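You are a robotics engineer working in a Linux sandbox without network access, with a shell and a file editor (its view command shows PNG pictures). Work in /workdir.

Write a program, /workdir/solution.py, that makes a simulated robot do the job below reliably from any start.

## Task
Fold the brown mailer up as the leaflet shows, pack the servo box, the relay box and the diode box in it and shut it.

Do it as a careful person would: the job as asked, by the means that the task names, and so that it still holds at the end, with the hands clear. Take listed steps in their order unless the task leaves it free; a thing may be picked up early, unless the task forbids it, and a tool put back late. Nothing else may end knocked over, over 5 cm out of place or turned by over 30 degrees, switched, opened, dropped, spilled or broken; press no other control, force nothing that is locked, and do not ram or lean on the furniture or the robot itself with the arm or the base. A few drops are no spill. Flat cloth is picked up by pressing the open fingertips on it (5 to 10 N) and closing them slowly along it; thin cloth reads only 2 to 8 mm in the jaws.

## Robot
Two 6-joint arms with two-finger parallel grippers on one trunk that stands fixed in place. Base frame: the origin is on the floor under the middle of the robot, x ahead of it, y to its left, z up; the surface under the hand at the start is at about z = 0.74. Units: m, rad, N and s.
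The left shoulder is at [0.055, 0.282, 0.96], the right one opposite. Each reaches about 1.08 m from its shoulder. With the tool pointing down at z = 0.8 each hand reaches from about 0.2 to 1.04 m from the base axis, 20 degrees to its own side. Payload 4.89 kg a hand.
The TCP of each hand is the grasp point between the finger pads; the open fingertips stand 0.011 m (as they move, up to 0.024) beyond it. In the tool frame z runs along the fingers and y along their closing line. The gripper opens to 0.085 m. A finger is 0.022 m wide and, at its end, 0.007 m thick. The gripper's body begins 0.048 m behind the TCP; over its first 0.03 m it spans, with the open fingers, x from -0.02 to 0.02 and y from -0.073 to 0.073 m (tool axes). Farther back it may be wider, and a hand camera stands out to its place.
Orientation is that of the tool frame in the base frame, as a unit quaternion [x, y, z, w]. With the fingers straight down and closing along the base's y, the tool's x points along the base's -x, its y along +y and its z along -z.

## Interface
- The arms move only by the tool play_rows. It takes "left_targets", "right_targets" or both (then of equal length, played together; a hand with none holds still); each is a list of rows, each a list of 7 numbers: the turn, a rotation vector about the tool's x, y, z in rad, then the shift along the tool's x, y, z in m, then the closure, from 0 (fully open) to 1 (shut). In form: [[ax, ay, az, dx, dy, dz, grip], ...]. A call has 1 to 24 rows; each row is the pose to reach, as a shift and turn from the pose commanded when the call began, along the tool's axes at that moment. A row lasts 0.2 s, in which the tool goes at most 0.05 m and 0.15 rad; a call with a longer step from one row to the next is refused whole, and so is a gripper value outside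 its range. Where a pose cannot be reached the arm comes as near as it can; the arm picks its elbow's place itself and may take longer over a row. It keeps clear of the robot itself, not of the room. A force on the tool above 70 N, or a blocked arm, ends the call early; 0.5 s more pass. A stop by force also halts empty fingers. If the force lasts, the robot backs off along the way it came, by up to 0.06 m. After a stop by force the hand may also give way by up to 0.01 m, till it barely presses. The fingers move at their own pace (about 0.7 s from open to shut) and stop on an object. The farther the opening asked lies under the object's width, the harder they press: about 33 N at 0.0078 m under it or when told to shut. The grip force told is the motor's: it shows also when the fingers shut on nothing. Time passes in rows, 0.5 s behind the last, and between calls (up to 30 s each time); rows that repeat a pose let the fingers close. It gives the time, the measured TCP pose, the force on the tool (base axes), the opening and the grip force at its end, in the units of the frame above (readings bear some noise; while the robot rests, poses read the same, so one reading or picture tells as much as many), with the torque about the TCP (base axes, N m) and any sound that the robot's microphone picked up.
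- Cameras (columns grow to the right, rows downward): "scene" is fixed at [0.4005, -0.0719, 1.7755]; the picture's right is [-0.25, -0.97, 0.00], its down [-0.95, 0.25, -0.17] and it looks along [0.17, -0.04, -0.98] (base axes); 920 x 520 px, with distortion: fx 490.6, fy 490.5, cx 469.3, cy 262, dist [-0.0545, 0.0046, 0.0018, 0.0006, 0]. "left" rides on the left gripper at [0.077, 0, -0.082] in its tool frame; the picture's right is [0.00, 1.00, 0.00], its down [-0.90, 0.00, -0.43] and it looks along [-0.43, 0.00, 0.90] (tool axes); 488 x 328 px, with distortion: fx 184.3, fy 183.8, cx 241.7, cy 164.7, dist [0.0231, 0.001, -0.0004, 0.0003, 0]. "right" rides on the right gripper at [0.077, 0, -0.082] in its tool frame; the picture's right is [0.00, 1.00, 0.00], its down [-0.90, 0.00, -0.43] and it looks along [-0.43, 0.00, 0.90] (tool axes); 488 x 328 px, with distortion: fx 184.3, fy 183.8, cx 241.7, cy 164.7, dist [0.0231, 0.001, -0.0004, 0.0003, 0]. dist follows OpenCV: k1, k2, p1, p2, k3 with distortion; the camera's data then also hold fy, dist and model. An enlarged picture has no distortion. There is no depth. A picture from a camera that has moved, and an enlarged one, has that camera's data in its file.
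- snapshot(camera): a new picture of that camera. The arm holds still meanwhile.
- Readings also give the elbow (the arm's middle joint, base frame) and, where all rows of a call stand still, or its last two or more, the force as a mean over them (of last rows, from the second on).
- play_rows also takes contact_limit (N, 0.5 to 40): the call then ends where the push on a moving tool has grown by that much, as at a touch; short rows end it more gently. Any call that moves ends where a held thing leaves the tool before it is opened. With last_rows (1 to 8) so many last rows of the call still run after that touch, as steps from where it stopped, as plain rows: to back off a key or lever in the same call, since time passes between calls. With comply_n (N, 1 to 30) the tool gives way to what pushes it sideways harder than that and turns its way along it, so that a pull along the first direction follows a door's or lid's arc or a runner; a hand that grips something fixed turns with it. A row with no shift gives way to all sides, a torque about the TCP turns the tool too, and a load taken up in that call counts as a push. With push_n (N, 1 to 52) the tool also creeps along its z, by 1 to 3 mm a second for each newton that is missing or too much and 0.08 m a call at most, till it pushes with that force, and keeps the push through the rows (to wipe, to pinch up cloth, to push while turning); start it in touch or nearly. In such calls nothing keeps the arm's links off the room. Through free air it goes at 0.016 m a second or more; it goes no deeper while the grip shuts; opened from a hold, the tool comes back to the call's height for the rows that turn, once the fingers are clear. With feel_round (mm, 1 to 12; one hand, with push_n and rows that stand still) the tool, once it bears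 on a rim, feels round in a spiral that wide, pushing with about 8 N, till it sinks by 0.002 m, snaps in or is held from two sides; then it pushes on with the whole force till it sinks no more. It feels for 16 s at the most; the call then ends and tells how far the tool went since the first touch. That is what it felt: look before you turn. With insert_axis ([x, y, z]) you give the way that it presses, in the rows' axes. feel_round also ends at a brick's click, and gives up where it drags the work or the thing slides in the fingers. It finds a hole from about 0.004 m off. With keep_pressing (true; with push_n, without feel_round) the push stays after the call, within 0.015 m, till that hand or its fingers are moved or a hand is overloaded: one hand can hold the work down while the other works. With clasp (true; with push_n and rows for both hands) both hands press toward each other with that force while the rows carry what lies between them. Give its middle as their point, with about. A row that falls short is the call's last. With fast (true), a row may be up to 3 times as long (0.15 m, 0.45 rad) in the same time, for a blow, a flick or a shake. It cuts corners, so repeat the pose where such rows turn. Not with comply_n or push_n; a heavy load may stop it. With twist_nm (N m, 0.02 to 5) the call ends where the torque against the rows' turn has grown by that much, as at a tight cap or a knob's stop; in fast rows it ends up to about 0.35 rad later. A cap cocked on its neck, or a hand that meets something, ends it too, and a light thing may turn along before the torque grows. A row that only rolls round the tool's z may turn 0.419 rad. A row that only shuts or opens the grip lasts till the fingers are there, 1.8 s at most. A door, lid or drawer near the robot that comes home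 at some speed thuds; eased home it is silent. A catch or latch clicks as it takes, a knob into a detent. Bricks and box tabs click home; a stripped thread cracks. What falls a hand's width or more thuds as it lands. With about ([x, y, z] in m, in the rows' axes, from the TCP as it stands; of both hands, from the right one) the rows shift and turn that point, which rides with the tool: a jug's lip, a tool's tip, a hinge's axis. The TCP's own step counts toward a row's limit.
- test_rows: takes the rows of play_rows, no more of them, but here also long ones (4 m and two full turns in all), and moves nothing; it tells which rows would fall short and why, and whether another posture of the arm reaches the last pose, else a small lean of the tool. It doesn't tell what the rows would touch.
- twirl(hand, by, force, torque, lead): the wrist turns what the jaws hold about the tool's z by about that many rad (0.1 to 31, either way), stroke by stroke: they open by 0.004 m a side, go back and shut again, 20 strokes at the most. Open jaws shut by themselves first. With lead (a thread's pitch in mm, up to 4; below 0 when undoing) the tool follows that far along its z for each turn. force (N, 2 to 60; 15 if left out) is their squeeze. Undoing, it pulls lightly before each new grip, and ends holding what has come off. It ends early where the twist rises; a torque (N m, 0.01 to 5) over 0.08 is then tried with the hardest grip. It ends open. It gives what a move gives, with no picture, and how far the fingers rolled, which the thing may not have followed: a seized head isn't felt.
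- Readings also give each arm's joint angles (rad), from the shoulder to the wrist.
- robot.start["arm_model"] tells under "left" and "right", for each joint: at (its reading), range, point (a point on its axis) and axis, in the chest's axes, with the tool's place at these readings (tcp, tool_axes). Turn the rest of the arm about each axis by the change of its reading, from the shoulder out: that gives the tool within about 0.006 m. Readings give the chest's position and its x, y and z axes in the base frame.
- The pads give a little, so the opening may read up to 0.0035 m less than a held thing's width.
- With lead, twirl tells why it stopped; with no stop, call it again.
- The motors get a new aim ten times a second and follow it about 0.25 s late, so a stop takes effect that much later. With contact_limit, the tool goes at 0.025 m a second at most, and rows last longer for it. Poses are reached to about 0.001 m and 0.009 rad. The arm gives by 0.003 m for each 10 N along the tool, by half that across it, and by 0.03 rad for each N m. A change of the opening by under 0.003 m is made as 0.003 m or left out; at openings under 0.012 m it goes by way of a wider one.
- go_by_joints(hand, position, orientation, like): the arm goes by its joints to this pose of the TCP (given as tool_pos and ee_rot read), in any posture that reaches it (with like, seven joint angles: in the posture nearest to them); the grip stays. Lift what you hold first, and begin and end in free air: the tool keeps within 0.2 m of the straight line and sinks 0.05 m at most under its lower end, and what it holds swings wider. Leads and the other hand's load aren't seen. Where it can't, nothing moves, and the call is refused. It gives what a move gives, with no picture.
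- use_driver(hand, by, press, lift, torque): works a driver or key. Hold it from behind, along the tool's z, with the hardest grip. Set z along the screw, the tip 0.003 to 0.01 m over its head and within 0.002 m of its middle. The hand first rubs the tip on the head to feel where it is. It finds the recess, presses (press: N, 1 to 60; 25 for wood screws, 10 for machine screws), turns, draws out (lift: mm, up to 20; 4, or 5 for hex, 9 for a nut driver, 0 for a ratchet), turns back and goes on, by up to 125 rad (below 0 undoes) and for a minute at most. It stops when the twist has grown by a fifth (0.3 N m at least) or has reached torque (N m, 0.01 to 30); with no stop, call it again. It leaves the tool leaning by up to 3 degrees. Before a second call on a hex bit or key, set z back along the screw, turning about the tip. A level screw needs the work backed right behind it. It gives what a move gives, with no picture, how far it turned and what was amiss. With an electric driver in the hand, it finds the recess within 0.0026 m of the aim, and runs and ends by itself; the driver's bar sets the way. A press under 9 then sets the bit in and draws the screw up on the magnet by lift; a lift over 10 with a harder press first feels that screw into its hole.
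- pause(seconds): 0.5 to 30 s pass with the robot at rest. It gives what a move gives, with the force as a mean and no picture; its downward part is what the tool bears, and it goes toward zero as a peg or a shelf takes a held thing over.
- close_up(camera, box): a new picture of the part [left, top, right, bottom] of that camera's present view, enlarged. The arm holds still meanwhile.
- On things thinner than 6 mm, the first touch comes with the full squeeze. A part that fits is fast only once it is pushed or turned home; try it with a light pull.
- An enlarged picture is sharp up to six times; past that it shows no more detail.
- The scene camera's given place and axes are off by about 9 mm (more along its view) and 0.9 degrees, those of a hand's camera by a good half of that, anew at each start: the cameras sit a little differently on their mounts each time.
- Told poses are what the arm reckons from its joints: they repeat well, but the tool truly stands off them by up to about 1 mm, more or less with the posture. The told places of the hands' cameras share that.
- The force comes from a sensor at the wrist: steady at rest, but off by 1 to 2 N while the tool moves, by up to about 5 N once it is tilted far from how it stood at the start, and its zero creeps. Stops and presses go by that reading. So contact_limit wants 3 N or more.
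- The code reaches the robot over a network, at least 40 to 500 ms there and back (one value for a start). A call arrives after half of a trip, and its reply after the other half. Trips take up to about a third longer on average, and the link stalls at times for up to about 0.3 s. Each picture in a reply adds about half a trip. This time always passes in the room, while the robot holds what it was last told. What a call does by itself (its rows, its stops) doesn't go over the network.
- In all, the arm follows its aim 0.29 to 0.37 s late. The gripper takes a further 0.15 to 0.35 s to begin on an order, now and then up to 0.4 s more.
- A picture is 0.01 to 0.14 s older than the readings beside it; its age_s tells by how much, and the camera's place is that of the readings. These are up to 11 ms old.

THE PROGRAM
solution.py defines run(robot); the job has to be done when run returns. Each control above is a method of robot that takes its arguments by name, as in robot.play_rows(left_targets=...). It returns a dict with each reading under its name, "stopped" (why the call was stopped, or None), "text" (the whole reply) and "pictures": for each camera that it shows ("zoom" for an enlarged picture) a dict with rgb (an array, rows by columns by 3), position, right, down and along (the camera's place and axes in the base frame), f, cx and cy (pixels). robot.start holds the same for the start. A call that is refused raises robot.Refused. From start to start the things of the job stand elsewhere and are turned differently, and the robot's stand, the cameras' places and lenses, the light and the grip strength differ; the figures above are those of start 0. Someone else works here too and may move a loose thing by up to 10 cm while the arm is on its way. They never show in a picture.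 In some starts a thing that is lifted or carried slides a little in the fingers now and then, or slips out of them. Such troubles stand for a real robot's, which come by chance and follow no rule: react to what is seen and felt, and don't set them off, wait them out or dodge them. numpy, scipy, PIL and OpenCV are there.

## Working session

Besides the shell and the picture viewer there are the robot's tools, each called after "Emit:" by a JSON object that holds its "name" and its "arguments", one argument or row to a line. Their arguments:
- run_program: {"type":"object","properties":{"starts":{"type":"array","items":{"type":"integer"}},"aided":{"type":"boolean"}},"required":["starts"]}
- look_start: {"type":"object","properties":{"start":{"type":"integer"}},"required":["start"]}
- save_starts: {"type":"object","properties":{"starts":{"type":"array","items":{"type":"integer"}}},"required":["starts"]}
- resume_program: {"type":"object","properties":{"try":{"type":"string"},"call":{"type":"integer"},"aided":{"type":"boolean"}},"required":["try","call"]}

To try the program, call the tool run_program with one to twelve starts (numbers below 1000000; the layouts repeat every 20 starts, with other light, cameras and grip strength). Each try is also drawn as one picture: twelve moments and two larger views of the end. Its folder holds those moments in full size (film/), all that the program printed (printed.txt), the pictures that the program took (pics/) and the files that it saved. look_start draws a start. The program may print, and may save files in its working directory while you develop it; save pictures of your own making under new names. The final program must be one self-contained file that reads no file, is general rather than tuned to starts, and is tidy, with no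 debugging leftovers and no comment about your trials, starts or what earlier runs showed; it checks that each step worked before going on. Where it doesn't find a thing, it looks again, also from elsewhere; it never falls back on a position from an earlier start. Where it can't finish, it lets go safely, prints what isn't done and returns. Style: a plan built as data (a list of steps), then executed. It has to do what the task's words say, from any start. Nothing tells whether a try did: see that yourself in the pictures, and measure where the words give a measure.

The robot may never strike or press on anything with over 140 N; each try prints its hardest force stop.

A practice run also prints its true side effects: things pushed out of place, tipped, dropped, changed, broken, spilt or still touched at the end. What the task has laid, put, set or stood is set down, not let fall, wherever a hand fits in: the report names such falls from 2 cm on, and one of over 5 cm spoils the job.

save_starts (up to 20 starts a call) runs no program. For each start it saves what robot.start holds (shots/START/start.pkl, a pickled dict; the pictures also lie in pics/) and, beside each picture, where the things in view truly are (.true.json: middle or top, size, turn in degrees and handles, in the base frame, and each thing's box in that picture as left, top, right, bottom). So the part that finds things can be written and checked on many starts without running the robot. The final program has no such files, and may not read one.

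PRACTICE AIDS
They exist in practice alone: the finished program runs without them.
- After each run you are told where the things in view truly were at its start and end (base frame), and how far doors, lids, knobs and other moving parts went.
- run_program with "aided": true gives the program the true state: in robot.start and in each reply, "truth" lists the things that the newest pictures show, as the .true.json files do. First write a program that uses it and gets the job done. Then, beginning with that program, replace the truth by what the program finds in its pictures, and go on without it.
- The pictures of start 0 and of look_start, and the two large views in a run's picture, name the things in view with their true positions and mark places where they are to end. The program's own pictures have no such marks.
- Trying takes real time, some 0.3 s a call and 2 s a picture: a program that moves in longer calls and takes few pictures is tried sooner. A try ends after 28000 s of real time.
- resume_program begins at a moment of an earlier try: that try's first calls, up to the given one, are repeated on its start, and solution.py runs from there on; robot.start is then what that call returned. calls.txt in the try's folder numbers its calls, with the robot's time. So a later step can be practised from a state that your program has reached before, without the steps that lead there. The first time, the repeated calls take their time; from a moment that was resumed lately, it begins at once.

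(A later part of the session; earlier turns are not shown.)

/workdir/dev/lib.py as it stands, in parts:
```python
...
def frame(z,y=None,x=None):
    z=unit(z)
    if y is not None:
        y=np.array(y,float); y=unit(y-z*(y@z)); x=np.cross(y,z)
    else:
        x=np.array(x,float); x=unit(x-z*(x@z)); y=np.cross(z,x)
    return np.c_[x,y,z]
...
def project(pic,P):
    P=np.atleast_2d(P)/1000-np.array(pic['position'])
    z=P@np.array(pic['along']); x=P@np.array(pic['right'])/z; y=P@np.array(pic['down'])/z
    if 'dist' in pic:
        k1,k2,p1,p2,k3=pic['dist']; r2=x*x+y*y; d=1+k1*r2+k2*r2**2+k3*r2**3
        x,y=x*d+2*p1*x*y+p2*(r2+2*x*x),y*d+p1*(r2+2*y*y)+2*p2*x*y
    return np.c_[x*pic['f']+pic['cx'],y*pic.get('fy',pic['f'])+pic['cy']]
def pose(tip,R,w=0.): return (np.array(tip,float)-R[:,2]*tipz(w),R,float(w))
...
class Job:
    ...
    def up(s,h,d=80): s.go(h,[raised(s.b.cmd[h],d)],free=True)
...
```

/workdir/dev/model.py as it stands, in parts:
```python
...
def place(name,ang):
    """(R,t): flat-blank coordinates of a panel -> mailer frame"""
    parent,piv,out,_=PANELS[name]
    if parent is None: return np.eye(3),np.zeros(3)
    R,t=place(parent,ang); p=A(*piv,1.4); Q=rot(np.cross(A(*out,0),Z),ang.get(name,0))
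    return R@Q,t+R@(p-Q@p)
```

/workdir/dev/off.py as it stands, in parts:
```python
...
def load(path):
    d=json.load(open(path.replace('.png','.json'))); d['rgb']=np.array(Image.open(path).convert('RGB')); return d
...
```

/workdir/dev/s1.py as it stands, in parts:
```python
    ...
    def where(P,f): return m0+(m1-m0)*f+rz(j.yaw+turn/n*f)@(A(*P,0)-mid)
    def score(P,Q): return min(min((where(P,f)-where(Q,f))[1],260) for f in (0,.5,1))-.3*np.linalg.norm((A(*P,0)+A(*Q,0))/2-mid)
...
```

```bash
cd /workdir; for r in 016 017 018 019 020 021 022 023 024 025; do echo "== $r $(grep -c . runs/${r}_start16/printed.txt) $(head -c 150 runs/${r}_start16/printed.txt | head -1)"; done; cut -c1-150 runs/025_start16/printed.txt | head -70
```

```text
== 016 33 LOOK  1 102.5 left  [419.8   1. ] -88.7 0
== 017 44 LOOK  1 102.5 left  [419.8   1. ] -88.7 0
== 018 32 LOOK  1 136.1 left FW=86 LFE=-37 RFE=-37 [423.8   0.7] -87.8 0
== 019 20 LOOK  1 174.7 left BW=83 FW=86 LFE=-36 LIW=1 LWT=-1 LID=10 TF=3 [442.  -0.] -86.6 0
== 020 28 LOOK  1 188.2 left BW=134 FW=86 LFE=-36 LIW=1 LWT=-1 LID=1 [442.4   0.1] -86.4 0
== 021 15 LOOK  1 220.3 scene LBE=-11 LFE=-36 LIW=1 LWT=-1 RBE=76 RFE=78 [443.    0.7] -86.3 0
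== 022 33 LOOK  1 220.3 right LBE=-11 LFE=-36 RBE=76 RFE=78 bw~75 fw~79 [443.    0.7] -86.3 0
== 023 33 LOOK  1 220.3 right LBE=-11 LFE=-36 RBE=76 RFE=78 bw~75 fw~79 [443.    0.7] -86.3 0
== 024 16 LOOK  1 258.9 left FW=80 LBE=-11 LFE=-36 RBE=90 RFE=90 RIW=121 ROW=90 RWT=58 bw~80 fw~81 [443.2   0.9] -86.3 0
== 025 80 LOOK  1 102.5 left  bw~1 fw~1 [419.8   1. ] -88.7 0
LOOK  1 102.5 left  bw~1 fw~1 [419.8   1. ] -88.7 0
   hold 3 106.4 tip [14.9 26.   5.4] F [-1.8 -6.8 24. ] oth [ 0.4  0.5 -0.3] w 0.0
   edge 6 111.5 tip [  24.7 -120.7   -0.1] F [-0.1 -9.7  2.4] oth [-3.  -2.3 24.6] w 0.0
   edge 7 112.4 tip [  24.8 -120.5   -0.1] F [-0.4 -9.9  2.4] oth [-2.7 -1.3 25.1] w 0.0
   lift 8 115.8 tip [ 25.2 -91.5  50.2] F [ 2.5 -9.8  8.1] oth [-1.4  2.2 24.1] w 0.0
   120 9 118.1 tip [ 45.1 -42.7  42.7] F [-1.5 -3.   2.2] oth [-1.3  1.8 24.7] w 0.0
LOOK 120 10 118.1 left FW=116 bw~1 fw~116 [423.3   0.7] -88.3 0
LOOK FW 12 120.8 left FW=58 bw~1 fw~58 [423.3   0.6] -88.3 0
   hold 15 125.2 tip [-4.7 82.6  4.8] F [-0.9 -6.6 22.4] oth [-0.2  0.5 -0.4] w 0.0
   pinch 18 131.4 tip [ 39.7 -54.7  35.6] F [ 0.4 -2.5  0.6] oth [-0.4 -5.5 19.8] w 2.8
   top 19 134.7 tip [ 42.4   6.5 117.6] F [ 4.3 -8.5 -2.9] oth [ 2.5  6.7 20.5] w 3.2
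LOOK top 20 134.7 left BW=50 FW=68 bw~3 fw~109 [442.5  -0.8] -87.0 52
   down 23 142.1 tip [ 39.7 -52.8  37.9] F [0.9 0.9 0.8] oth [ 1.3  0.6 -1.2] w 2.8
   hold 25 145.0 tip [-144.9   -0.6    7.3] F [ 2.2 -3.8 24.6] oth [-0.6  1.5 -0.7] w 85.6
LOOK broken 28 148.1 left BW=19 FW=58 bw~20 fw~59 [443.7  -0.3] -87.1 0
   touch 30 153.1 tip [-20.4 267.1  54.9] F [0.9 7.7 2.6] oth [ 2.1 -3.4 24.9] w 0.0
   140 31 159.7 tip [-19.5 -76.4 121.4] F [0.3 1.  1.2] oth [ 1.5 -2.7 24.3] w 0.0
LOOK 140 32 159.7 left BW=134 FW=57 LID=9 TF=3 bw~133 fw~57 [443.   -0.2] -87.5 0
LOOK rest 34 162.7 left BW=67 FW=57 bw~67 fw~57 [443.   -0.2] -87.5 0
   135 36 168.8 tip [35.7 31.1 35.7] F [0.7 3.3 1.2] oth [ 1.9 -2.3 24.8] w 0.0
   sink 37 170.5 tip [35.3 26.5 30.3] F [-1.   4.3 15.1] oth [ 2.  -2.2 23.9] w 0.0
LOOK  38 170.5 left BW=141 FW=57 LBE=-8 RBE=-8 bw~141 fw~57 [443.   -0.2] -87.5 0
   sink 39 172.5 tip [35.1 26.7 23.6] F [ 0.2  3.9 28.8] oth [ 1.9 -1.5 23.5] w 0.0
LOOK  40 172.5 left BW=148 FW=57 LBE=-23 RBE=-23 bw~148 fw~57 [443.1  -0.1] -87.4 0
   SHORT 41 right [ 3.7  1.2 18.2] [0.391, 0.567, 0.0, 1.822, 2.128, 1.316, 0.311]
   sink 41 174.4 tip [34.8 24.8 18. ] F [ 2.2  0.8 46.7] oth [ 2.3 -2.6 26.6] w 0.0
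LOOK  42 174.4 left BW=154 FW=57 LBE=-42 RBE=-42 bw~154 fw~57 [443.1  -0.1] -87.4 0
   SHORT 43 right [ -4.1  -0.3 -16.7] [0.093, 0.78, 0.0, 1.367, 1.351, 1.211, -0.279]
LOOK BW 44 178.2 left BW=87 LBE=-22 RBE=-22 bw~87 fw~57 [443.1  -0.1] -87.4 0
   135 46 185.2 tip [ 30.5 -28.2  37.7] F [ 0.2 -3.1  0.5] oth [ 2.3 -2.  24.3] w 0.0
   sink 47 187.2 tip [ 30.1 -19.2  31. ] F [ 0.  -8.3 12.2] oth [ 3.1 -1.  26. ] w 0.0
LOOK  48 187.2 left BW=86 FW=143 LBE=-22 LFE=-10 RBE=-22 RFE=-10 bw~85 fw~141 [447.2   0.3] -86.2 0
   sink 49 189.0 tip [ 29.4 -18.5  24.9] F [  2.3 -15.1  28.6] oth [ 3.  -0.4 24.9] w 0.0
LOOK  50 189.0 left BW=86 FW=150 LBE=-22 LFE=-28 RBE=-22 RFE=-28 bw~87 fw~150 [448.8   0.9] -85.7 0
   sink 51 190.9 tip [ 29.9 -15.6  15.3] F [  4.1 -13.4  32.9] oth [ 2.6  0.  24.3] w 0.0
LOOK  52 190.9 left BW=86 FW=163 LBE=-22 LFE=-72 RBE=-22 RFE=-72 bw~87 fw~163 [448.8   1. ] -85.7 0
   SHORT 53 right [-2.2 -0.2 16.2] [0.625, 0.487, 0.0, 2.189, 2.911, 1.714, 0.538]
   sink 53 192.2 tip [ 30.  -14.9  13.5] F [  3.5 -13.6  36.9] oth [ 2.1 -1.4 26. ] w 0.0
LOOK  54 192.2 left BW=86 FW=164 LBE=-22 LFE=-79 RBE=-22 RFE=-79 bw~87 fw~165 [449.   1.] -85.6 0
   note 55 ['stopped in row 6 (right hand): the force on the tool passed its limit at 70 N (the readings are from after the stop); the commanded pose 
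   STOP 55 stopped in row 6 (right hand): the force on the tool passed its limit at 70 N (the readings are from after the stop); the commanded pose is
   SHORT 55 right [-1.   0.3 20.7] [0.62, 0.478, 0.0, 2.187, 2.902, 1.705, 0.527]
   sink 55 193.8 tip [ 29.5 -13.8  15.9] F [ 0.3 -4.4 10.9] oth [ 1.7 -0.4  4.9] w 0.0
LOOK  56 193.8 left BW=86 FW=162 LBE=-22 LFE=-78 RBE=-22 RFE=-78 bw~86 fw~162 [450.    1.1] -85.4 0
LOOK FW 58 196.5 left BW=86 FW=94 LBE=-22 LFE=-41 RFE=-41 bw~86 fw~95 [449.9   1.1] -85.5 0
   90 60 203.6 tip [93.4 22.8 14.1] F [ 2.6  2.8 -0.1] oth [ 1.3 -0.   5.6] w 0.0
LOOK 90 61 203.6 left BW=89 LBE=-22 LFE=-41 RBE=89 RFE=-41 bw~90 fw~94 [449.1   0.8] -85.8 0
   168 62 206.5 tip [48.7 33.4 15.1] F [1.4 1.1 0.3] oth [0.6 0.7 5.2] w 0.0
LOOK top 63 206.5 left BW=79 FW=94 LBE=-22 LFE=-41 RBE=161 RFE=-41 bw~78 fw~94 [449.5   0.9] -85.6 0
LOOK rest 65 209.4 left LBE=-22 LFE=-41 RBE=83 RFE=-41 bw~78 fw~94 [449.4   0.9] -85.6 0
   90 67 215.6 tip [ 92.5 -23.9  12.7] F [ 1.7  1.7 -0.2] oth [0.4 0.5 5.4] w 0.0
LOOK 90 68 215.6 left FW=92 LBE=-22 LFE=-41 RBE=83 RFE=87 bw~79 fw~93 [450.1   1. ] -85.3 0
   168 69 218.2 tip [ 47.9 -33.1  13.8] F [1.3 3.  0.1] oth [1.  0.6 5.4] w 0.0
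LOOK top 70 218.2 left BW=78 FW=87 LBE=-22 LFE=-41 RBE=83 RFE=166 bw~79 fw~87 [449.9   0.9] -85.5 0
LOOK rest 72 220.8 left FW=87 LBE=-22 LFE=-41 RBE=83 RFE=86 bw~78 fw~87 [449.6   0.9] -85.6 0
   edge 76 228.9 tip [220.  -6.   0.] F [6.2 0.4 3.9] oth [-0.1  0.5  5.4] w 0.0
   edge 77 229.8 tip [219.2  -6.    0. ] F [ 8.3 -0.3  4.3] oth [-2.4  0.7  5.3] w 0.0
   lift 78 233.2 tip [148.6  -6.3 104.7] F [1.6 0.1 0.5] oth [-1.4  0.9  4.6] w 0.0
   over 79 236.8 tip [ 85.2  -6.5 105.3] F [2.  0.2 0.2] oth [-0.3  0.8  4.8] w 0.0
LOOK  80 236.8 left LBE=-22 LFE=-41 RBE=90 RFE=90 RIW=8 ROW=90 RWT=10 bw~78 fw~87 [448.7   2. ] -85.9 0
   over 81 240.2 tip [50.6 -5.6 65.9] F [1.5 1.1 2.5] oth [-0.3  0.8  4.9] w 0.0
LOOK  82 240.2 left FW=87 LBE=-22 LFE=-41 RBE=94 RFE=90 RIW=22 ROW=90 RWT=66 bw~80 fw~86 [448.9   2. ] -85.9 0
   roll 83 242.5 tip [72.5 -7.  65.7] F [-0.2 -0.2  1.5] oth [-0.3  1.1  5.1] w 44.8
LOOK  84 242.5 left FW=87 LBE=-22 LFE=-41 RBE=88 RFE=89 RIW=17 ROW=85 RWT=76 bw~79 fw~87 [448.8   2. ] -85.9 0
   roll 85 244.6 tip [71.8 -6.7 45.7] F [0.3 0.4 2.8] oth [0.  0.5 5.2] w 44.8
LOOK  86 244.6 left BW=80 FW=87 LBE=-22 LFE=-41 RBE=94 RFE=89 RIW=45 ROW=89 RWT=73 bw~79 fw~87 [448.7   2. ] -85.9 0
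   roll 87 246.4 tip [73.8 -6.7 28.4] F [-0.3  0.8  1.5] oth [0.2 0.7 5.1] w 44.8
LOOK  88 246.4 left BW=80 FW=87 LBE=-22 LFE=-41 RBE=91 RFE=89 RIW=65 ROW=89 RWT=74 bw~79 fw~87 [448.7   2. ] -85.9 0
   roll 89 247.9 tip [78.9 -6.5 22.5] F [-1.   0.7  1.5] oth [1.3 0.8 4.8] w 26.4
LOOK  90 247.9 left BW=81 FW=87 LBE=-22 LFE=-41 RBE=89 RFE=89 RIW=85 ROW=89 RWT=74 bw~81 fw~87 [448.6   1.7] -85.9 0
```

```bash
mkdir -p /workdir/src; cd /workdir; cat > src/a_base.py <<'EOF'
"""Fold a roll-end mailer, pack three small boxes in it and shut it.

Lengths are in mm and angles in degrees. The mailer's frame lies on the table under the middle
of its floor: x runs to its right side, y toward its lid, z up. Folded card springs back, so
each crease is folded well past the angle at which it is to rest. One hand works while the
other holds the mailer down.
"""
from collections import namedtuple

import cv2
import numpy as np
from scipy import ndimage
from scipy.spatial.transform import Rotation

X, Y, Z = np.eye(3)
HANDS = ('left', 'right')
SIDE = {'left': -1, 'right': 1}
OTHER = {'left': 'right', 'right': 'left'}
TABLE = 740.0
OPEN = 85.0
PAD_WIDTH, PAD_THICKNESS = 22.0, 7.0


class Trouble(Exception):
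    """A step did not go as it should."""


# ---------------------------------------------------------------- geometry

def vec(*values):
    return np.array(values, float)


def sin(angle):
    return np.sin(np.radians(angle))


def cos(angle):
    return np.cos(np.radians(angle))


def wrap(angle, period=360):
    return (angle + period / 2) % period - period / 2


def unit(v):
    return v / np.linalg.norm(v)


def turn(axis, angle):
    return cv2.Rodrigues(unit(axis) * np.radians(angle))[0]


def tool_axes(along, camera):
    """The tool's axes with the fingers pointing `along` and its camera toward `camera`."""
    z = unit(along)
    x = unit(camera - z * (camera @ z))
    return np.c_[x, np.cross(z, x), z]


def leaning(x=0, y=0, camera=(0, -1)):
    """Fingers down, the hand's body leaning by these angles toward x and y."""
    return tool_axes(-vec(sin(x) / cos(x), sin(y) / cos(y), 1), vec(*camera, 0))


def tip_length(opening):
    """How far the fingertips stand beyond the TCP."""
    return np.sqrt(57.2 ** 2 - (opening / 2 - 6.2) ** 2) - 32.9


class Pose(namedtuple('Pose', 'tcp axes opening')):
    @classmethod
    def of_tip(cls, tip, axes, opening=0.0):
        return cls(tip - axes[:, 2] * tip_length(opening), axes, opening)

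    @property
    def tip(self):
        return self.tcp + self.axes[:, 2] * tip_length(min(self.opening, OPEN))

    def shifted(self, shift):
        return self._replace(tcp=self.tcp + shift)

    def raised(self, height):
        return self.shifted(Z * height)

    def opened(self, opening):
        return self._replace(opening=opening)

    def turn_to(self, goal):
        return Rotation.from_matrix(self.axes.T @ goal.axes).as_rotvec()

    def toward(self, goal, part):
        return Pose(self.tcp + (goal.tcp - self.tcp) * part,
                    self.axes @ cv2.Rodrigues(self.turn_to(goal) * part)[0],
                    self.opening + (goal.opening - self.opening) * part)


DOWN = leaning(camera=(-1, 0))


# ---------------------------------------------------------------- arms

class Arms:
    """Plays paths of base-frame poses and keeps track of what is commanded and measured."""

    ROWS, TURN = 24, 0.145

    def __init__(self, robot):
        self.robot = robot
        self.measured, self.force = {}, {}
        self.clicks = 0
        self.read(robot.start)
        self.aim = {hand: pose.opened(min(pose.opening, OPEN)) for hand, pose in self.measured.items()}

    def read(self, reply):
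        for hand in HANDS:
            self.measured[hand] = Pose(np.array(reply[hand + '_tool_pos']) * 1000,
                                       Rotation.from_quat(reply[hand + '_ee_rot']).as_matrix(),
                                       reply[hand + '_gripper_width'] * 1000)
            self.force[hand] = np.array(reply[hand + '_ft_force'])
        self.clicks += sum(line.count('click') for line in reply['text'].splitlines() if 'heard' in line)

    def resync(self, hand):
        self.aim[hand] = self.measured[hand].opened(self.aim[hand].opening)

    def rows_through(self, paths, step):
        """Cut the paths into rows of at most `step`; each row holds a pose for each hand."""
        rows, here = [], {hand: self.aim[hand] for hand in paths}
        for goals in zip(*paths.values()):
            goals = dict(zip(paths, goals))
            count = max(int(np.ceil(max(1, np.linalg.norm(goal.tcp - here[hand].tcp) / step,
                                        np.linalg.norm(here[hand].turn_to(goal)) / self.TURN)))
                        for hand, goal in goals.items())
            rows += [{hand: here[hand].toward(goals[hand], (i + 1) / count) for hand in paths}
                     for i in range(count)]
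            here = goals
        return rows

    def target(self, hand, pose):
        aim = self.aim[hand]
        shift = aim.axes.T @ (pose.tcp - aim.tcp) / 1000
        return [float(v) for v in (*aim.turn_to(pose), *shift, np.clip(1 - pose.opening / OPEN, 0, 1))]

    def move(self, paths, step=45, free=False, carrying=False, **options):
        """Follow a list of poses with each given hand; `free` says that they end in free air."""
        rows = self.rows_through(paths, step)
        restarts = 0
        while rows:
            played, rows = rows[:self.ROWS], rows[self.ROWS:]
            targets = {hand + '_targets': [self.target(hand, row[hand]) for row in played] for hand in paths}
            reply = self.robot.play_rows(**targets, **options)
            self.read(reply)
            self.aim.update(played[-1])
            stopped = reply['stopped']
            if stopped:
                for hand in paths:
                    self.resync(hand)
                restarts += 1
                if carrying or 'left the tool' not in stopped or restarts > 3:
                    raise Trouble(stopped)
                rest = played[int(re.search(r'row (\d+)', stopped)[1]) - 1:] + rows
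                rows = self.rows_through({hand: [row[hand] for row in rest] for hand in paths}, 45)
        for hand in paths:
            miss = np.linalg.norm(self.measured[hand].tcp - self.aim[hand].tcp)
            if free or options:
                self.resync(hand)
            if miss > 40:
                self.resync(hand)
                raise Trouble(f'the {hand} arm fell {miss:.0f} mm short')
EOF
sed -i 's/^from collections import namedtuple/import re\nfrom collections import namedtuple/' src/a_base.py
cat > src/b_model.py <<'EOF'


# ---------------------------------------------------------------- the mailer

CARD = 2.8
WALL_TOP = 61.2
LID_HINGE = vec(0, 55, 59.4)
LID_DEPTH = 104.6
Panel = namedtuple('Panel', 'parent hinge axis outline')


def make_panels():
    """The panels of the flat blank, parents first."""
    def panel(parent, hinge, outward, outline):
        outline = np.array([(x, y, CARD / 2) for x, y in outline], float)
        return Panel(parent, vec(*hinge, CARD / 2), np.cross(vec(*outward, 0), Z), outline)

    def symmetric(half):
        return half + [(-x, y) for x, y in reversed(half)]

    panels = {
        'floor': panel(None, (0, 0), (0, 1), symmetric([(88, -54), (88, 54)])),
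        'front wall': panel('floor', (0, -54), (0, -1),
                            symmetric([(4, -102), (10, -111.3), (85, -111.3), (85, -54)])),
        'back wall': panel('floor', (0, 54), (0, 1), symmetric([(85, 54), (85, 112)])),
        'lid': panel('back wall', (0, 112), (0, 1), symmetric([(77, 112), (77, 216.6)])),
        'tuck flap': panel('lid', (0, 216.6), (0, 1),
                           symmetric([(70, 216.6), (70, 248), (64, 262), (50, 267.8)])),
    }
    ear = [(85, 57), (134.5, 57), (134.5, 95), (110, 109), (85, 109)]
    for hand, s in SIDE.items():
        for name, parent, hinge, outline in (
                ('front ear', 'front wall', 85, [(x, -y) for x, y in ear]),
                ('back ear', 'back wall', 85, ear),
                ('outer wall', 'floor', 88, [(88, -55.5), (146.4, -55.5), (146.4, 55.5), (88, 55.5)]),
                ('wall top', hand + ' outer wall', 146.4, [(146.4, -52), (153.3, -52), (153.3, 52), (146.4, 52)]),
                ('inner wall', hand + ' wall top', 153.3, [(153.3, -51), (210, -48), (210, 48), (153.3, 51)]),
                ('wing', 'lid', 77, [(77, 114), (85, 114.5), (100, 124), (115, 142), (126, 160), (126, 194),
                                     (77, 210)])):
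            panels[f'{hand} {name}'] = panel(parent, (s * hinge, 0), (s, 0), [(s * x, y) for x, y in outline])
    return panels


PANELS = make_panels()
STATE = ('x', 'y', 'yaw', *list(PANELS)[1:])


def placements(state):
    """For each panel, the turn and shift that take it from the flat blank to the base frame."""
    placed = {'floor': (turn(Z, state['yaw']), vec(state['x'], state['y'], TABLE))}
    for name, panel in list(PANELS.items())[1:]:
        axes, shift = placed[panel.parent]
        fold = turn(panel.axis, state[name])
        placed[name] = axes @ fold, shift + axes @ (panel.hinge - fold @ panel.hinge)
    return placed


def outlines(state):
    return [PANELS[name].outline @ axes.T + shift for name, (axes, shift) in placements(state).items()]


def flat_blank(x, y, yaw):
    return {**dict.fromkeys(STATE, 0.0), 'x': x, 'y': y, 'yaw': yaw}
EOF
cat > dev/load.py <<'EOF'
import json,pickle,glob,sys,time,os
from PIL import Image
for f in sorted(glob.glob('/workdir/src/[a-z]_*.py')): exec(compile(open(f).read(),f,'exec'))
np.set_printoptions(precision=2,suppress=True,linewidth=200)
def shot(s):
    st=pickle.load(open(f'/workdir/shots/{s}/start.pkl','rb')); T={}
    for f in glob.glob(f'/workdir/shots/{s}/pics/*.true.json'):
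        d=json.load(open(f)); T.update({t['name']:t for t in (d.get('things',d) if isinstance(d,dict) else d)})
    return st,T
def picfile(f):
    d=json.load(open(f[:-4]+'.json')); d['rgb']=np.array(Image.open(f).convert('RGB')); return d
def grid(ims,cols,out='/workdir/v/m.png'):
    h=max(i.shape[0] for i in ims); w=max(i.shape[1] for i in ims); rows=-(-len(ims)//cols); o=np.zeros((rows*h,cols*w,3),np.uint8)
    for k,i in enumerate(ims): o[k//cols*h:k//cols*h+i.shape[0],k%cols*w:k%cols*w+i.shape[1]]=i if i.ndim==3 else i[...,None]
    Image.fromarray(o).save(out)
EOF
python3 - <<'EOF'
exec(open('/workdir/dev/load.py').read())
exec(open('/workdir/dev/lib.py').read().split('class Bot')[0]); exec('def project'+open('/workdir/dev/lib.py').read().split('def project')[1].split('def pose')[0])
ims=[]
for s in (0,5,13,16):
    st,T=shot(s)
    for c in ('scene',):
        p=st['pictures'][c]
        for n in ('servo box','relay box','diode box'):
            u,v=project(p,np.array(T[n]['centre'])*1000)[0].astype(int); ims.append(cv2.resize(p['rgb'][max(0,v-30):v+30,u-30:u+30],None,fx=3,fy=3,interpolation=cv2.INTER_NEAREST))
    for c,n in (('left','servo box'),('right','relay box'),('right','diode box')):
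        p=st['pictures'][c]; u,v=project(p,np.array(T[n]['centre'])*1000)[0].astype(int); r=p['rgb'][max(0,v-30):v+30,max(0,u-30):u+30]
        ims.append(cv2.resize(r,None,fx=3,fy=3,interpolation=cv2.INTER_NEAREST) if r.size else np.zeros((10,10,3),np.uint8))
grid(ims,6)
EOF
```

```text
(no output)
```

View /workdir/v/m.png

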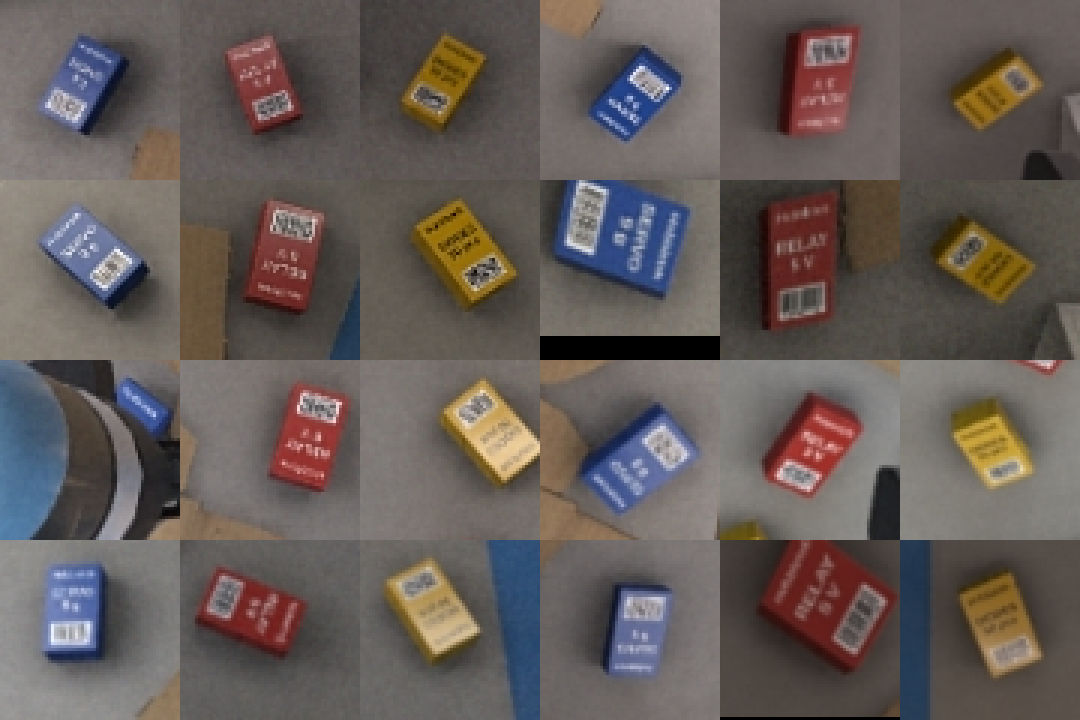

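```bash
cd /workdir; cat > src/c_eyes.py <<'EOF'


# ---------------------------------------------------------------- pictures

class View:
    """One picture with its camera; `mount` is the camera's turn (rad) and shift from its told place."""

    def __init__(self, camera, picture, mount):
        self.camera, self.mount = camera, mount
        self.place = np.array(picture['position']) * 1000
        self.axes = np.c_[picture['right'], picture['down'], picture['along']]
        self.focal = vec(picture['f'], picture.get('fy', picture['f']))
        self.centre = vec(picture['cx'], picture['cy'])
        self.distortion = picture.get('dist', np.zeros(5))
        rgb = picture['rgb'].astype(np.float32)
        grey = self.grey_of(rgb)
        self.rgb = cv2.GaussianBlur(rgb, (0, 0), 0.7) / grey
        self.hue, self.saturation, _ = cv2.split(cv2.cvtColor(self.rgb, cv2.COLOR_RGB2HSV))
        self.brightness = self.rgb.mean(2)

    @staticmethod
    def grey_of(rgb):
        """The colour of the grey table, as this camera shows it."""
        pixels = rgb[::4, ::4].reshape(-1, 3) + 1
        pixels = pixels[pixels.mean(1) > 0.7 * np.median(pixels)]
        tint = pixels / pixels.mean(1, keepdims=True)
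        grey = np.ones(3)
        for width in (0.2, 0.1, 0.05):
            near = np.abs(tint - grey).max(1) < width
            if near.any():
                grey, colour = np.median(tint[near], 0), np.median(pixels[near], 0)
        return (grey * colour.mean()).astype(np.float32)

    def project(self, points, mount=None):
        mount = self.mount if mount is None else mount
        local = ((points - self.place) @ self.axes - mount[3:]) @ cv2.Rodrigues(mount[:3])[0]
        depth = np.maximum(local[..., 2], 0.25 * np.linalg.norm(local[..., :2], axis=-1) + 1)
        x, y = local[..., 0] / depth, local[..., 1] / depth
        k1, k2, p1, p2, k3 = self.distortion
        r2 = np.minimum(x * x + y * y, 3)
        scale = 1 + r2 * (k1 + r2 * (k2 + r2 * k3))
        return np.stack([x * scale + 2 * p1 * x * y + p2 * (r2 + 2 * x * x),
                         y * scale + p1 * (r2 + 2 * y * y) + 2 * p2 * x * y], -1) * self.focal + self.centre


def sample(image, pixels):
    return cv2.remap(image.astype(np.float32), pixels.astype(np.float32), None, cv2.INTER_LINEAR)
EOF
python3 - <<'EOF'
exec(open('/workdir/dev/load.py').read())
import collections
S=collections.defaultdict(list)
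for s in range(20):
    st,T=shot(s); m=T['brown mailer']; state=flat_blank(m['centre'][0]*1000,m['centre'][1]*1000,m['yaw'])
    for c in ('scene','left','right'):
        v=View(c,st['pictures'][c],np.zeros(6))
        def add(k,P):
            px=v.project(P)[None]; b=sample(v.brightness,px)[0]; ok=b>.3
            if ok.mean()>.6: S[k].append([np.median(sample(a,px)[0][ok]) for a in (v.hue,v.saturation,v.brightness)])
        g=np.array([(x,y,0) for x in np.linspace(-1,1,7) for y in np.linspace(-1,1,7)])
        ax,sh=placements(state)['floor']
        for y in (-40,150): add('card',(g*[50,40,0]+[0,y,0])@ax.T+sh)
        for x in (-175,175): add('table',(g*[15,15,0]+[x,110,0])@ax.T+sh)
        for n in ('servo box','relay box','diode box'):
            t=T[n]; px=v.project(np.array(t['centre'])*1000); u,w=px.astype(int)
            if 25<u<v.hue.shape[1]-25 and 25<w<v.hue.shape[0]-25:
                sl=np.s_[w-14:w+14,u-14:u+14]; h=v.hue[sl]; rng={'s':(200,260),'r':(-30,15),'d':(39,65)}[n[0]]; h=np.where(h>300,h-360,h)
                ok=(h>rng[0])&(h<rng[1])&(v.saturation[sl]>.25)
                if ok.sum()>40: S[n].append([np.median(a[ok]) for a in (h,v.saturation[sl],v.brightness[sl])])
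        if c=='scene':
            ok=(v.hue>190)&(v.hue<240)&(v.saturation>.45); n,lab,stat,_=cv2.connectedComponentsWithStats(ok.astype(np.uint8)); k=1+stat[1:,4].argmax(); S['mat'].append([np.median(a[lab==k]) for a in (v.hue,v.saturation,v.brightness)])
for k,a in S.items(): a=np.array(a); print(k,len(a)); print(np.percentile(a,[0,5,50,95,100],axis=0).T)
EOF
```

```text
card 104
[[31.47 31.84 32.79 33.78 34.65]
 [ 0.29  0.31  0.33  0.35  0.37]
 [ 0.83  0.88  0.98  1.1   1.15]]
table 102
[[  1.67  30.41 168.62 238.26 284.65]
 [  0.     0.01   0.02   0.09   0.43]
 [  0.55   0.81   1.02   1.38   1.51]]
servo box 39
[[210.41 221.78 223.03 224.68 224.97]
 [  0.33   0.36   0.51   0.65   0.69]
 [  0.36   0.7    0.9    1.33   1.39]]
relay box 45
[[-0.81 -0.23  1.52  4.07  5.57]
 [ 0.41  0.43  0.54  0.62  0.66]
 [ 0.53  0.56  0.7   0.91  0.97]]
diode box 51
[[40.89 41.6  43.79 45.17 45.63]
 [ 0.39  0.53  0.7   0.81  0.84]
 [ 0.71  0.75  0.91  1.13  1.3 ]]
mat 20
[[205.83 206.89 212.47 213.39 213.52]
 [  0.46   0.47   0.59   0.62   0.62]
 [  0.7    0.72   0.75   0.83   1.07]]
```

```bash
cd /workdir; python3 - <<'EOF'
s=open('src/c_eyes.py').read()
s=s.replace("""        self.hue, self.saturation, _ = cv2.split(cv2.cvtColor(self.rgb, cv2.COLOR_RGB2HSV))
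        self.brightness = self.rgb.mean(2)
""","""        self.hue, self.saturation, _ = cv2.split(cv2.cvtColor(self.rgb, cv2.COLOR_RGB2HSV))
        self.brightness = self.rgb.mean(2)
        self.card = self.coloured(*CARD_COLOUR) - 1.0 * ((self.saturation < 0.16) & (self.brightness > 0.35))
""")
s=s.replace("""    def project(self""","""    def coloured(self, hue, hue_range, saturation):
        return (abs(wrap(self.hue - hue)) < hue_range) & (self.saturation > saturation) & (self.brightness > 0.1)

    def covered(self, polygons):
        \"\"\"The pixels that these base-frame polygons cover.\"\"\"
        mask = np.zeros(self.hue.shape, np.uint8)
        for polygon in polygons:
            cv2.fillPoly(mask, [np.round(self.project(polygon) * 16).astype(np.int32)], 1, shift=4)
        return mask

    def on_plane(self, pixel, height):
        ray = self.axes @ vec(*(pixel - self.centre) / self.focal, 1)
        return self.place + ray * (height - self.place[2]) / min(ray[2], -0.01)

    def project(self""")
s=s.replace("""class View:""","""CARD_COLOUR = (32, 10, 0.18)     # hue, its range, least saturation
BOX_COLOURS = {'servo box': (229, 12, 0.25), 'relay box': (-2, 15, 0.3), 'diode box': (49, 10, 0.3)}
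BOX_SIZES = ((36, 62, 21), (21, 62, 36), (21, 36, 62))     # lying flat, on a side, on an end
CELL = 4.0
GRID = np.stack([*np.mgrid[80:1160:CELL, -800:660:CELL], np.full((270, 365), TABLE)], -1)
Box = namedtuple('Box', 'x y yaw size fit')


class View:""")
s+='''

def climb(score, start, steps, halvings):
    """Pattern search for the highest score; returns the place and the score."""
    place, best = np.array(start, float), score(start)
    moves = np.diag(steps).astype(float)
    for _ in range(halvings + 1):
        better = True
        while better:
            better = False
            for move in (*moves, *-moves):
                value = score(place + move)
                if value > best:
                    place, best, better = place + move, value, True
        moves /= 2
    return place, best


# ---------------------------------------------------------------- finding the mailer

def agreement(views, state):
    """Card pixels less table pixels under the mailer's silhouette."""
    polygons = outlines(state)
    return sum(cv2.mean(view.card, mask)[0] * cv2.countNonZero(mask)
               for view in views for mask in [view.covered(polygons)])


def footprint(state):
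    """The cells of the table's grid that the mailer covers."""
    mask = np.zeros(GRID.shape[:2], np.uint8)
    for polygon in outlines(state):
        cv2.fillPoly(mask, [np.round((polygon - GRID[0, 0])[:, 1::-1] / CELL).astype(np.int32)], 1)
    return mask


def blank_stencil(yaw):
    """The flat blank's footprint, with the middle of its floor at the stencil's middle."""
    return footprint(flat_blank(*GRID[75, 75, :2], yaw))[:151, :151]


def search_blank(views):
    """Search the whole table for the flat blank; returns its state and how well it fits."""
    seen = np.array([sample(view.card, view.project(GRID)) for view in views])
    card = (seen.sum(0) / np.maximum(abs(seen).sum(0), 1)).astype(np.float32)
    best = None, -1
    for yaw in range(0, 360, 5):
        stencil = blank_stencil(yaw).astype(np.float32)
        rim = cv2.dilate(stencil, np.ones((11, 11))) - stencil
        match = cv2.filter2D(card, -1, stencil / stencil.sum() - rim / rim.sum(), borderType=cv2.BORDER_CONSTANT)
        cell = np.unravel_index(match.argmax(), match.shape)
        if match[cell] / 2 > best[1]:
            best = flat_blank(*GRID[cell][:2], wrap(yaw)), match[cell] / 2
    return best


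def make_edge_points():
    """Points along each panel's outline, each with two neighbours: along the edge and on the card's face."""
    points = {}
    for name, panel in PANELS.items():
        triples = []
        for a, b in zip(panel.outline, np.roll(panel.outline, -1, 0)):
            count = int(np.linalg.norm(b - a) / 5)
            for i in range(count):
                point = a + (b - a) * (i + 0.5) / count
                triples.append([point, point + unit(b - a), point + Z * CARD / 2])
        points[name] = np.array(triples)
    return points


EDGE_POINTS = make_edge_points()


def edge_points(state):
    return np.vstack([EDGE_POINTS[name] @ axes.T + shift for name, (axes, shift) in placements(state).items()])


def match_edges(view, state, reach):
    """Find the silhouette near the model's: the points used, their outward normals and where the edge lies."""
    point, ahead, face = view.project(edge_points(state)).swapaxes(0, 1)
    normal = (ahead - point)[:, ::-1] * (1, -1)
    normal /= np.linalg.norm(normal, axis=1, keepdims=True) + 1e-9

    def across(image, offsets):
        return sample(image, point[:, None] + normal[:, None] * np.reshape(offsets, (-1, 1)))

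    before, after = across(view.covered(outlines(state)), (-3, 3)).T
    normal *= np.where(after > before, -1, 1)[:, None]
    thickness = abs(((face - point) * normal).sum(1))
    point = point + normal * thickness[:, None]
    offsets = np.arange(-reach - 3, reach + 4)
    step = ndimage.correlate1d(across(view.card, offsets), vec(1, 1, 1, 0, -1, -1, -1) / 3)[:, 3:-3]
    best = (step - 0.03 * abs(offsets[3:-3])).argmax(1)
    point = point + normal * (best - reach)[:, None]
    warmth = across(view.rgb[..., 0] - view.rgb[..., 2], np.arange(-3, 4))
    inside, outside = warmth[:, :1], warmth[:, -1:]
    shift = np.clip((warmth - outside) / np.maximum(inside - outside, 0.02), 0, 1).sum(1) - 3.5
    used = (abs(before - after) > 0.9) & (step.max(1) > 1.4)
    return used, normal[used], (point + normal * (shift - thickness)[:, None])[used]


def fit_edges(views, state, spread, cameras=()):
    """Refine the entries of the state named in `spread`, and the mounts of `cameras`, on the silhouette.

    `spread` gives each entry's expected error. Returns the new state and how many edge points fit.
    """
    names = list(spread)
    mounts = {view.camera: view.mount for view in views}
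    start = np.concatenate([[state[name] for name in names], np.zeros(6 * len(cameras) + 1)])
    prior = np.concatenate([list(spread.values()), np.tile([0.015] * 3 + [8] * 3, len(cameras)), [0.5]])
    values = np.concatenate([start[:len(names)], *(mounts[camera] for camera in cameras), [0]])

    def unpack(values):
        moved = dict(zip(cameras, values[len(names):-1].reshape(-1, 6)))
        return {**state, **dict(zip(names, values))}, {**mounts, **moved}

    def residuals(values):
        trial, trial_mounts = unpack(values)
        points = edge_points(trial)[:, 0]
        return np.concatenate([((view.project(points[used], trial_mounts[view.camera]) - seen) * normal).sum(1)
                               + values[-1] for view, (used, normal, seen) in zip(views, matches)])

    for reach in (10, 10, 6, 4, 3):
        matches = [match_edges(view, unpack(values)[0], reach) for view in views]
        error = residuals(values)
        slope = np.array([residuals(values + move) - error for move in np.diag(prior) / 100]).T * 100
        move = np.zeros(len(values))
        for _ in range(4):
            weight = 0.3 / (1 + ((error + slope @ move) * 4 / reach) ** 2)
            move = -np.linalg.solve(slope.T * weight @ slope + np.eye(len(values)),
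                                    slope.T @ (weight * error) + (values - start) / prior)
        values += move * prior
        for camera in cameras:
            mounts[camera][:] = unpack(values)[1][camera]
    return unpack(values)[0], int((abs(residuals(values)) < 1.5).sum())


# ---------------------------------------------------------------- finding boxes and free table

def box_corners(x, y, yaw, size, base=TABLE):
    corners = np.array([(a, b, c) for a in (-0.5, 0.5) for b in (-0.5, 0.5) for c in (0, 1)]) * size
    return corners @ turn(Z, yaw).T + (x, y, base)


def find_boxes(view, name, near, radius):
    """The things of this box's colour and shape within `radius` of `near`."""
    mask = cv2.morphologyEx(view.coloured(*BOX_COLOURS[name]).astype(np.uint8), cv2.MORPH_CLOSE, np.ones((3, 3)))
    mask = cv2.morphologyEx(mask, cv2.MORPH_OPEN, np.ones((2, 2)), anchor=(0, 0))
    found = []
    for contour in cv2.findContours(mask, cv2.RETR_EXTERNAL, cv2.CHAIN_APPROX_SIMPLE)[0]:
        hull = cv2.convexHull(contour).astype(np.float32)
        place = view.on_plane(hull.mean((0, 1)), TABLE + 15)[:2]
        if cv2.contourArea(hull) < 80 or np.linalg.norm(place - near) > radius:
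            continue
        fits = []
        for size in BOX_SIZES:
            def overlap(where):
                model = cv2.convexHull(view.project(box_corners(*where, size)).astype(np.float32))
                shared = cv2.intersectConvexConvex(model, hull)[0]
                return shared / (cv2.contourArea(model) + cv2.contourArea(hull) - shared)

            start = max(((*place, yaw) for yaw in range(0, 180, 15)), key=overlap)
            where, fit = climb(overlap, start, (8, 8, 8), 4)
            fits.append(Box(*where, size, fit - 0.04 * BOX_SIZES.index(size)))
        found.append(max(fits, key=lambda box: box.fit))
    return [box for box in found if box.fit > 0.75]


def free_table(views, state, boxes):
    """The cells of the grid that are bare table, or hold only the mailer or one of the boxes."""
    own = ndimage.binary_dilation(footprint(state), iterations=5)
    for box in boxes:
        own |= np.hypot(GRID[..., 0] - box.x, GRID[..., 1] - box.y) < 60
    free = own.copy()
    for view in views:
        shade = np.log(cv2.GaussianBlur(view.brightness, (0, 0), 1.2) + 0.05)
        plain = (np.hypot(*np.gradient(shade)) < 0.025) & (view.saturation < 0.2) & (view.brightness > 0.4)
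        plain = ndimage.binary_opening((sample(plain, view.project(GRID)) > 0.9) | own, np.ones((5, 5)))
        free |= ndimage.binary_propagation(footprint(state) > 0, mask=plain)
    return ndimage.binary_fill_holes(free)
'''
open('src/c_eyes.py','w').write(s)
EOF
cat > dev/t1.py <<'EOF'
exec(open('/workdir/dev/load.py').read())
ims=[]
for s in range(20):
    t0=time.time(); st,T=shot(s); m=T['brown mailer']; tr=np.array([m['centre'][0]*1000,m['centre'][1]*1000,m['yaw']])
    V=[View(c,st['pictures'][c],np.zeros(6)) for c in ('scene','left','right')]
    state,q=search_blank(V); e=lambda st: np.array([st['x']-tr[0],st['y']-tr[1],wrap(st['yaw']-tr[2])]); e0=e(state); t1=time.time()
    state,n=fit_edges(V[1:],state,dict(x=20,y=20,yaw=5)); e1=e(state)
    V[0].mount[:2]=climb(lambda m: (V[0].mount.__setitem__(slice(0,2),m),agreement(V[:1],state))[1],(0,0),(.01,.01),2)[0]
    state,n=fit_edges(V,state,dict(x=20,y=20,yaw=5),('scene',)); t2=time.time()
    out=[]; B=[]
    for name in BOX_COLOURS:
        t=T[name]; r=[]
        for v in V:
            f=find_boxes(v,name,vec(state['x'],state['y']),550)
            r.append('/'.join(f"{np.hypot(b.x-t['centre'][0]*1000,b.y-t['centre'][1]*1000):.0f},{wrap(b.yaw-t['yaw'],180):.0f},{b.fit:.2f}"+'!'*BOX_SIZES.index(b.size) for b in f) or '-')
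        out.append(' '.join(r)); B.append(Box(t['centre'][0]*1000,t['centre'][1]*1000,0,0,0))
    print(s,round(q,2),e0,e1,n,'|',' | '.join(out),np.round([t1-t0,t2-t1,time.time()-t2],1))
    F=free_table(V,state,B); im=np.clip(cv2.remap(V[0].rgb,V[0].project(GRID).astype(np.float32),None,1)*130,0,255); im[F]=im[F]*.6+[0,90,0]; ims.append(im[::-1,::-1].astype(np.uint8))
grid(ims,5)
EOF
python3 dev/t1.py
```

```text
0 0.92 [8. 5. 0.] [-4.81  2.44 -1.57] 400 | 2,-2,0.89 1,-1,0.93 - | 6,1,0.85 1,2,0.96 9,-1,0.94 | 5,-3,0.91 2,2,0.94 6,2,0.90 [0.4 0.1 0.1]
1 0.82 [11. -3.  2.] [ 0.87 -7.43  0.61] 524 | 4,-2,0.93 8,2,0.87 - | 7,1,0.94 13,0,0.96 8,-0,0.96 | 7,-0,0.90 14,0,0.94 2,2,0.91 [0.4 0.1 0.1]
2 0.81 [ 1.  0. -2.] [6.58 5.85 0.54] 546 | 8,0,0.95 5,0,0.94 - | 13,2,0.93 - - | 13,1,0.91 10,2,0.96 15,3,0.93 [0.4 0.1 0.1]
3 0.85 [-7.  3.  0.] [-5.82  1.4  -0.18] 619 | 5,-0,0.95 3,0,0.95 - | 5,0,0.95 - 8,2,0.94 | 6,-2,0.93 - 7,-3,0.93 [0.4 0.1 0.2]
4 0.8 [-2. 13.  2.] [ 3.15  7.06 -0.62] 481 | 12,-2,0.95 5,0,0.96 - | - - 4,-2,0.96 | 10,-1,0.88 0,-1,0.95 - [0.4 0.1 0.2]
5 0.85 [ 6.  0. -3.] [-2.89 -8.78 -0.11] 427 | 7,0,0.96 10,2,0.90 - | 6,2,0.83 - 12,-2,0.94 | 5,0,0.90 7,0,0.96 18,2,0.91 [0.3 0.1 0.1]
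6 0.88 [-6. -2.  1.] [-4.03 -2.16 -0.14] 667 | 3,-1,0.96 1,-0,0.91 - | 5,0,0.92 - 6,-2,0.93 | 6,-1,0.90 10,0,0.96 7,1,0.93 [0.3 0.1 0.1]
7 0.91 [ 1. -6. -1.] [-0.19 -2.52  0.08] 511 | 4,0,0.87 2,1,0.88 - | 4,-0,0.92 - - | 4,1,0.92 - 12,3,0.86 [0.3 0.1 0.1]
8 0.85 [-6.  5. -2.] [-1.12  1.16  0.19] 614 | 3,1,0.90 4,-2,0.93 - | 1,-1,0.94 5,0,0.95 5,0,0.95 | 3,-1,0.87 - - [0.3 0.1 0.1]
9 0.86 [ 1. -3.  2.] [ 6.46 -1.22 -0.65] 503 | 10,0,0.95 6,0,0.90 - | 6,1,0.91 20,-4,0.94 6,-0,0.96 | 7,-2,0.89 - - [0.3 0.1 0.1]
10 0.84 [ 4. -1.  1.] [ 6.16 -0.25 -0.45] 733 | 8,2,0.93 - - | 8,0,0.94 - 6,1,0.94 | 8,-2,0.88 1,5,0.90 3,2,0.93 [0.3 0.1 0.2]
11 0.88 [8. 0. 1.] [ 3.84  4.63 -0.09] 575 | 7,2,0.93 3,2,0.90 - | 8,0,0.95 3,-1,0.97 - | 10,4,0.86 4,1,0.92 7,-0,0.94 [0.3 0.1 0.1]
12 0.91 [ 3. -5.  0.] [-1.3  -8.24 -0.61] 515 | 8,0,0.96 9,1,0.97 - | 7,2,0.95 16,0,0.86 7,0,0.95 | 5,2,0.90 - - [0.3 0.1 0.1]
13 0.8 [ 7. -5.  1.] [ 1.55 -0.76 -0.23] 535 | - 3,1,0.93 - | 6,1,0.93 6,-0,0.97 9,2,0.92 | 7,-4,0.90 6,-6,0.92 13,0,0.93 [0.3 0.1 0.1]
14 0.89 [-2.  3. -2.] [-2.33  4.89 -0.2 ] 747 | 7,-0,0.96 5,0,0.95 - | 8,1,0.93 9,0,0.97 4,0,0.95 | 8,0,0.89 9,1,0.93 - [0.3 0.1 0.2]
15 0.91 [ 3. -8.  0.] [ 1.11 -5.07 -0.34] 681 | 5,1,0.93 6,0,0.89 - | 3,0,0.97 - 7,-2,0.90 | 3,-0,0.97 - 8,1,0.90 [0.3 0.1 0.1]
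16 0.86 [13. 11.  0.] [-3.94  1.61  0.2 ] 501 | 3,0,0.97 5,0,0.96 - | 4,0,0.95 9,2,0.80 12,2,0.91 | 4,-2,0.94 8,0,0.86 - [0.3 0.1 0.1]
17 0.87 [-3.  3.  0.] [-0.52 -0.81 -0.78] 707 | 4,2,0.87 9,0,0.95 - | 1,0,0.96 9,2,0.97 7,-1,0.84 | 2,0,0.94 9,-2,0.95 7,-0,0.91 [0.3 0.1 0.2]
18 0.92 [16.  5.  2.] [ 0.7  -2.88  1.42] 419 | 3,0,0.94 - - | 6,1,0.95 5,0,0.96 9,-2,0.82 | 8,2,0.91 - 5,-2,0.91 [0.3 0.1 0.1]
19 0.85 [-3. -4.  1.] [ 2.56 -5.71  0.54] 654 | 7,1,0.92 6,2,0.88 - | 7,-2,0.93 - 7,-2,0.94 | 7,2,0.88 18,-4,0.91 9,2,0.89 [0.3 0.1 0.2]
```

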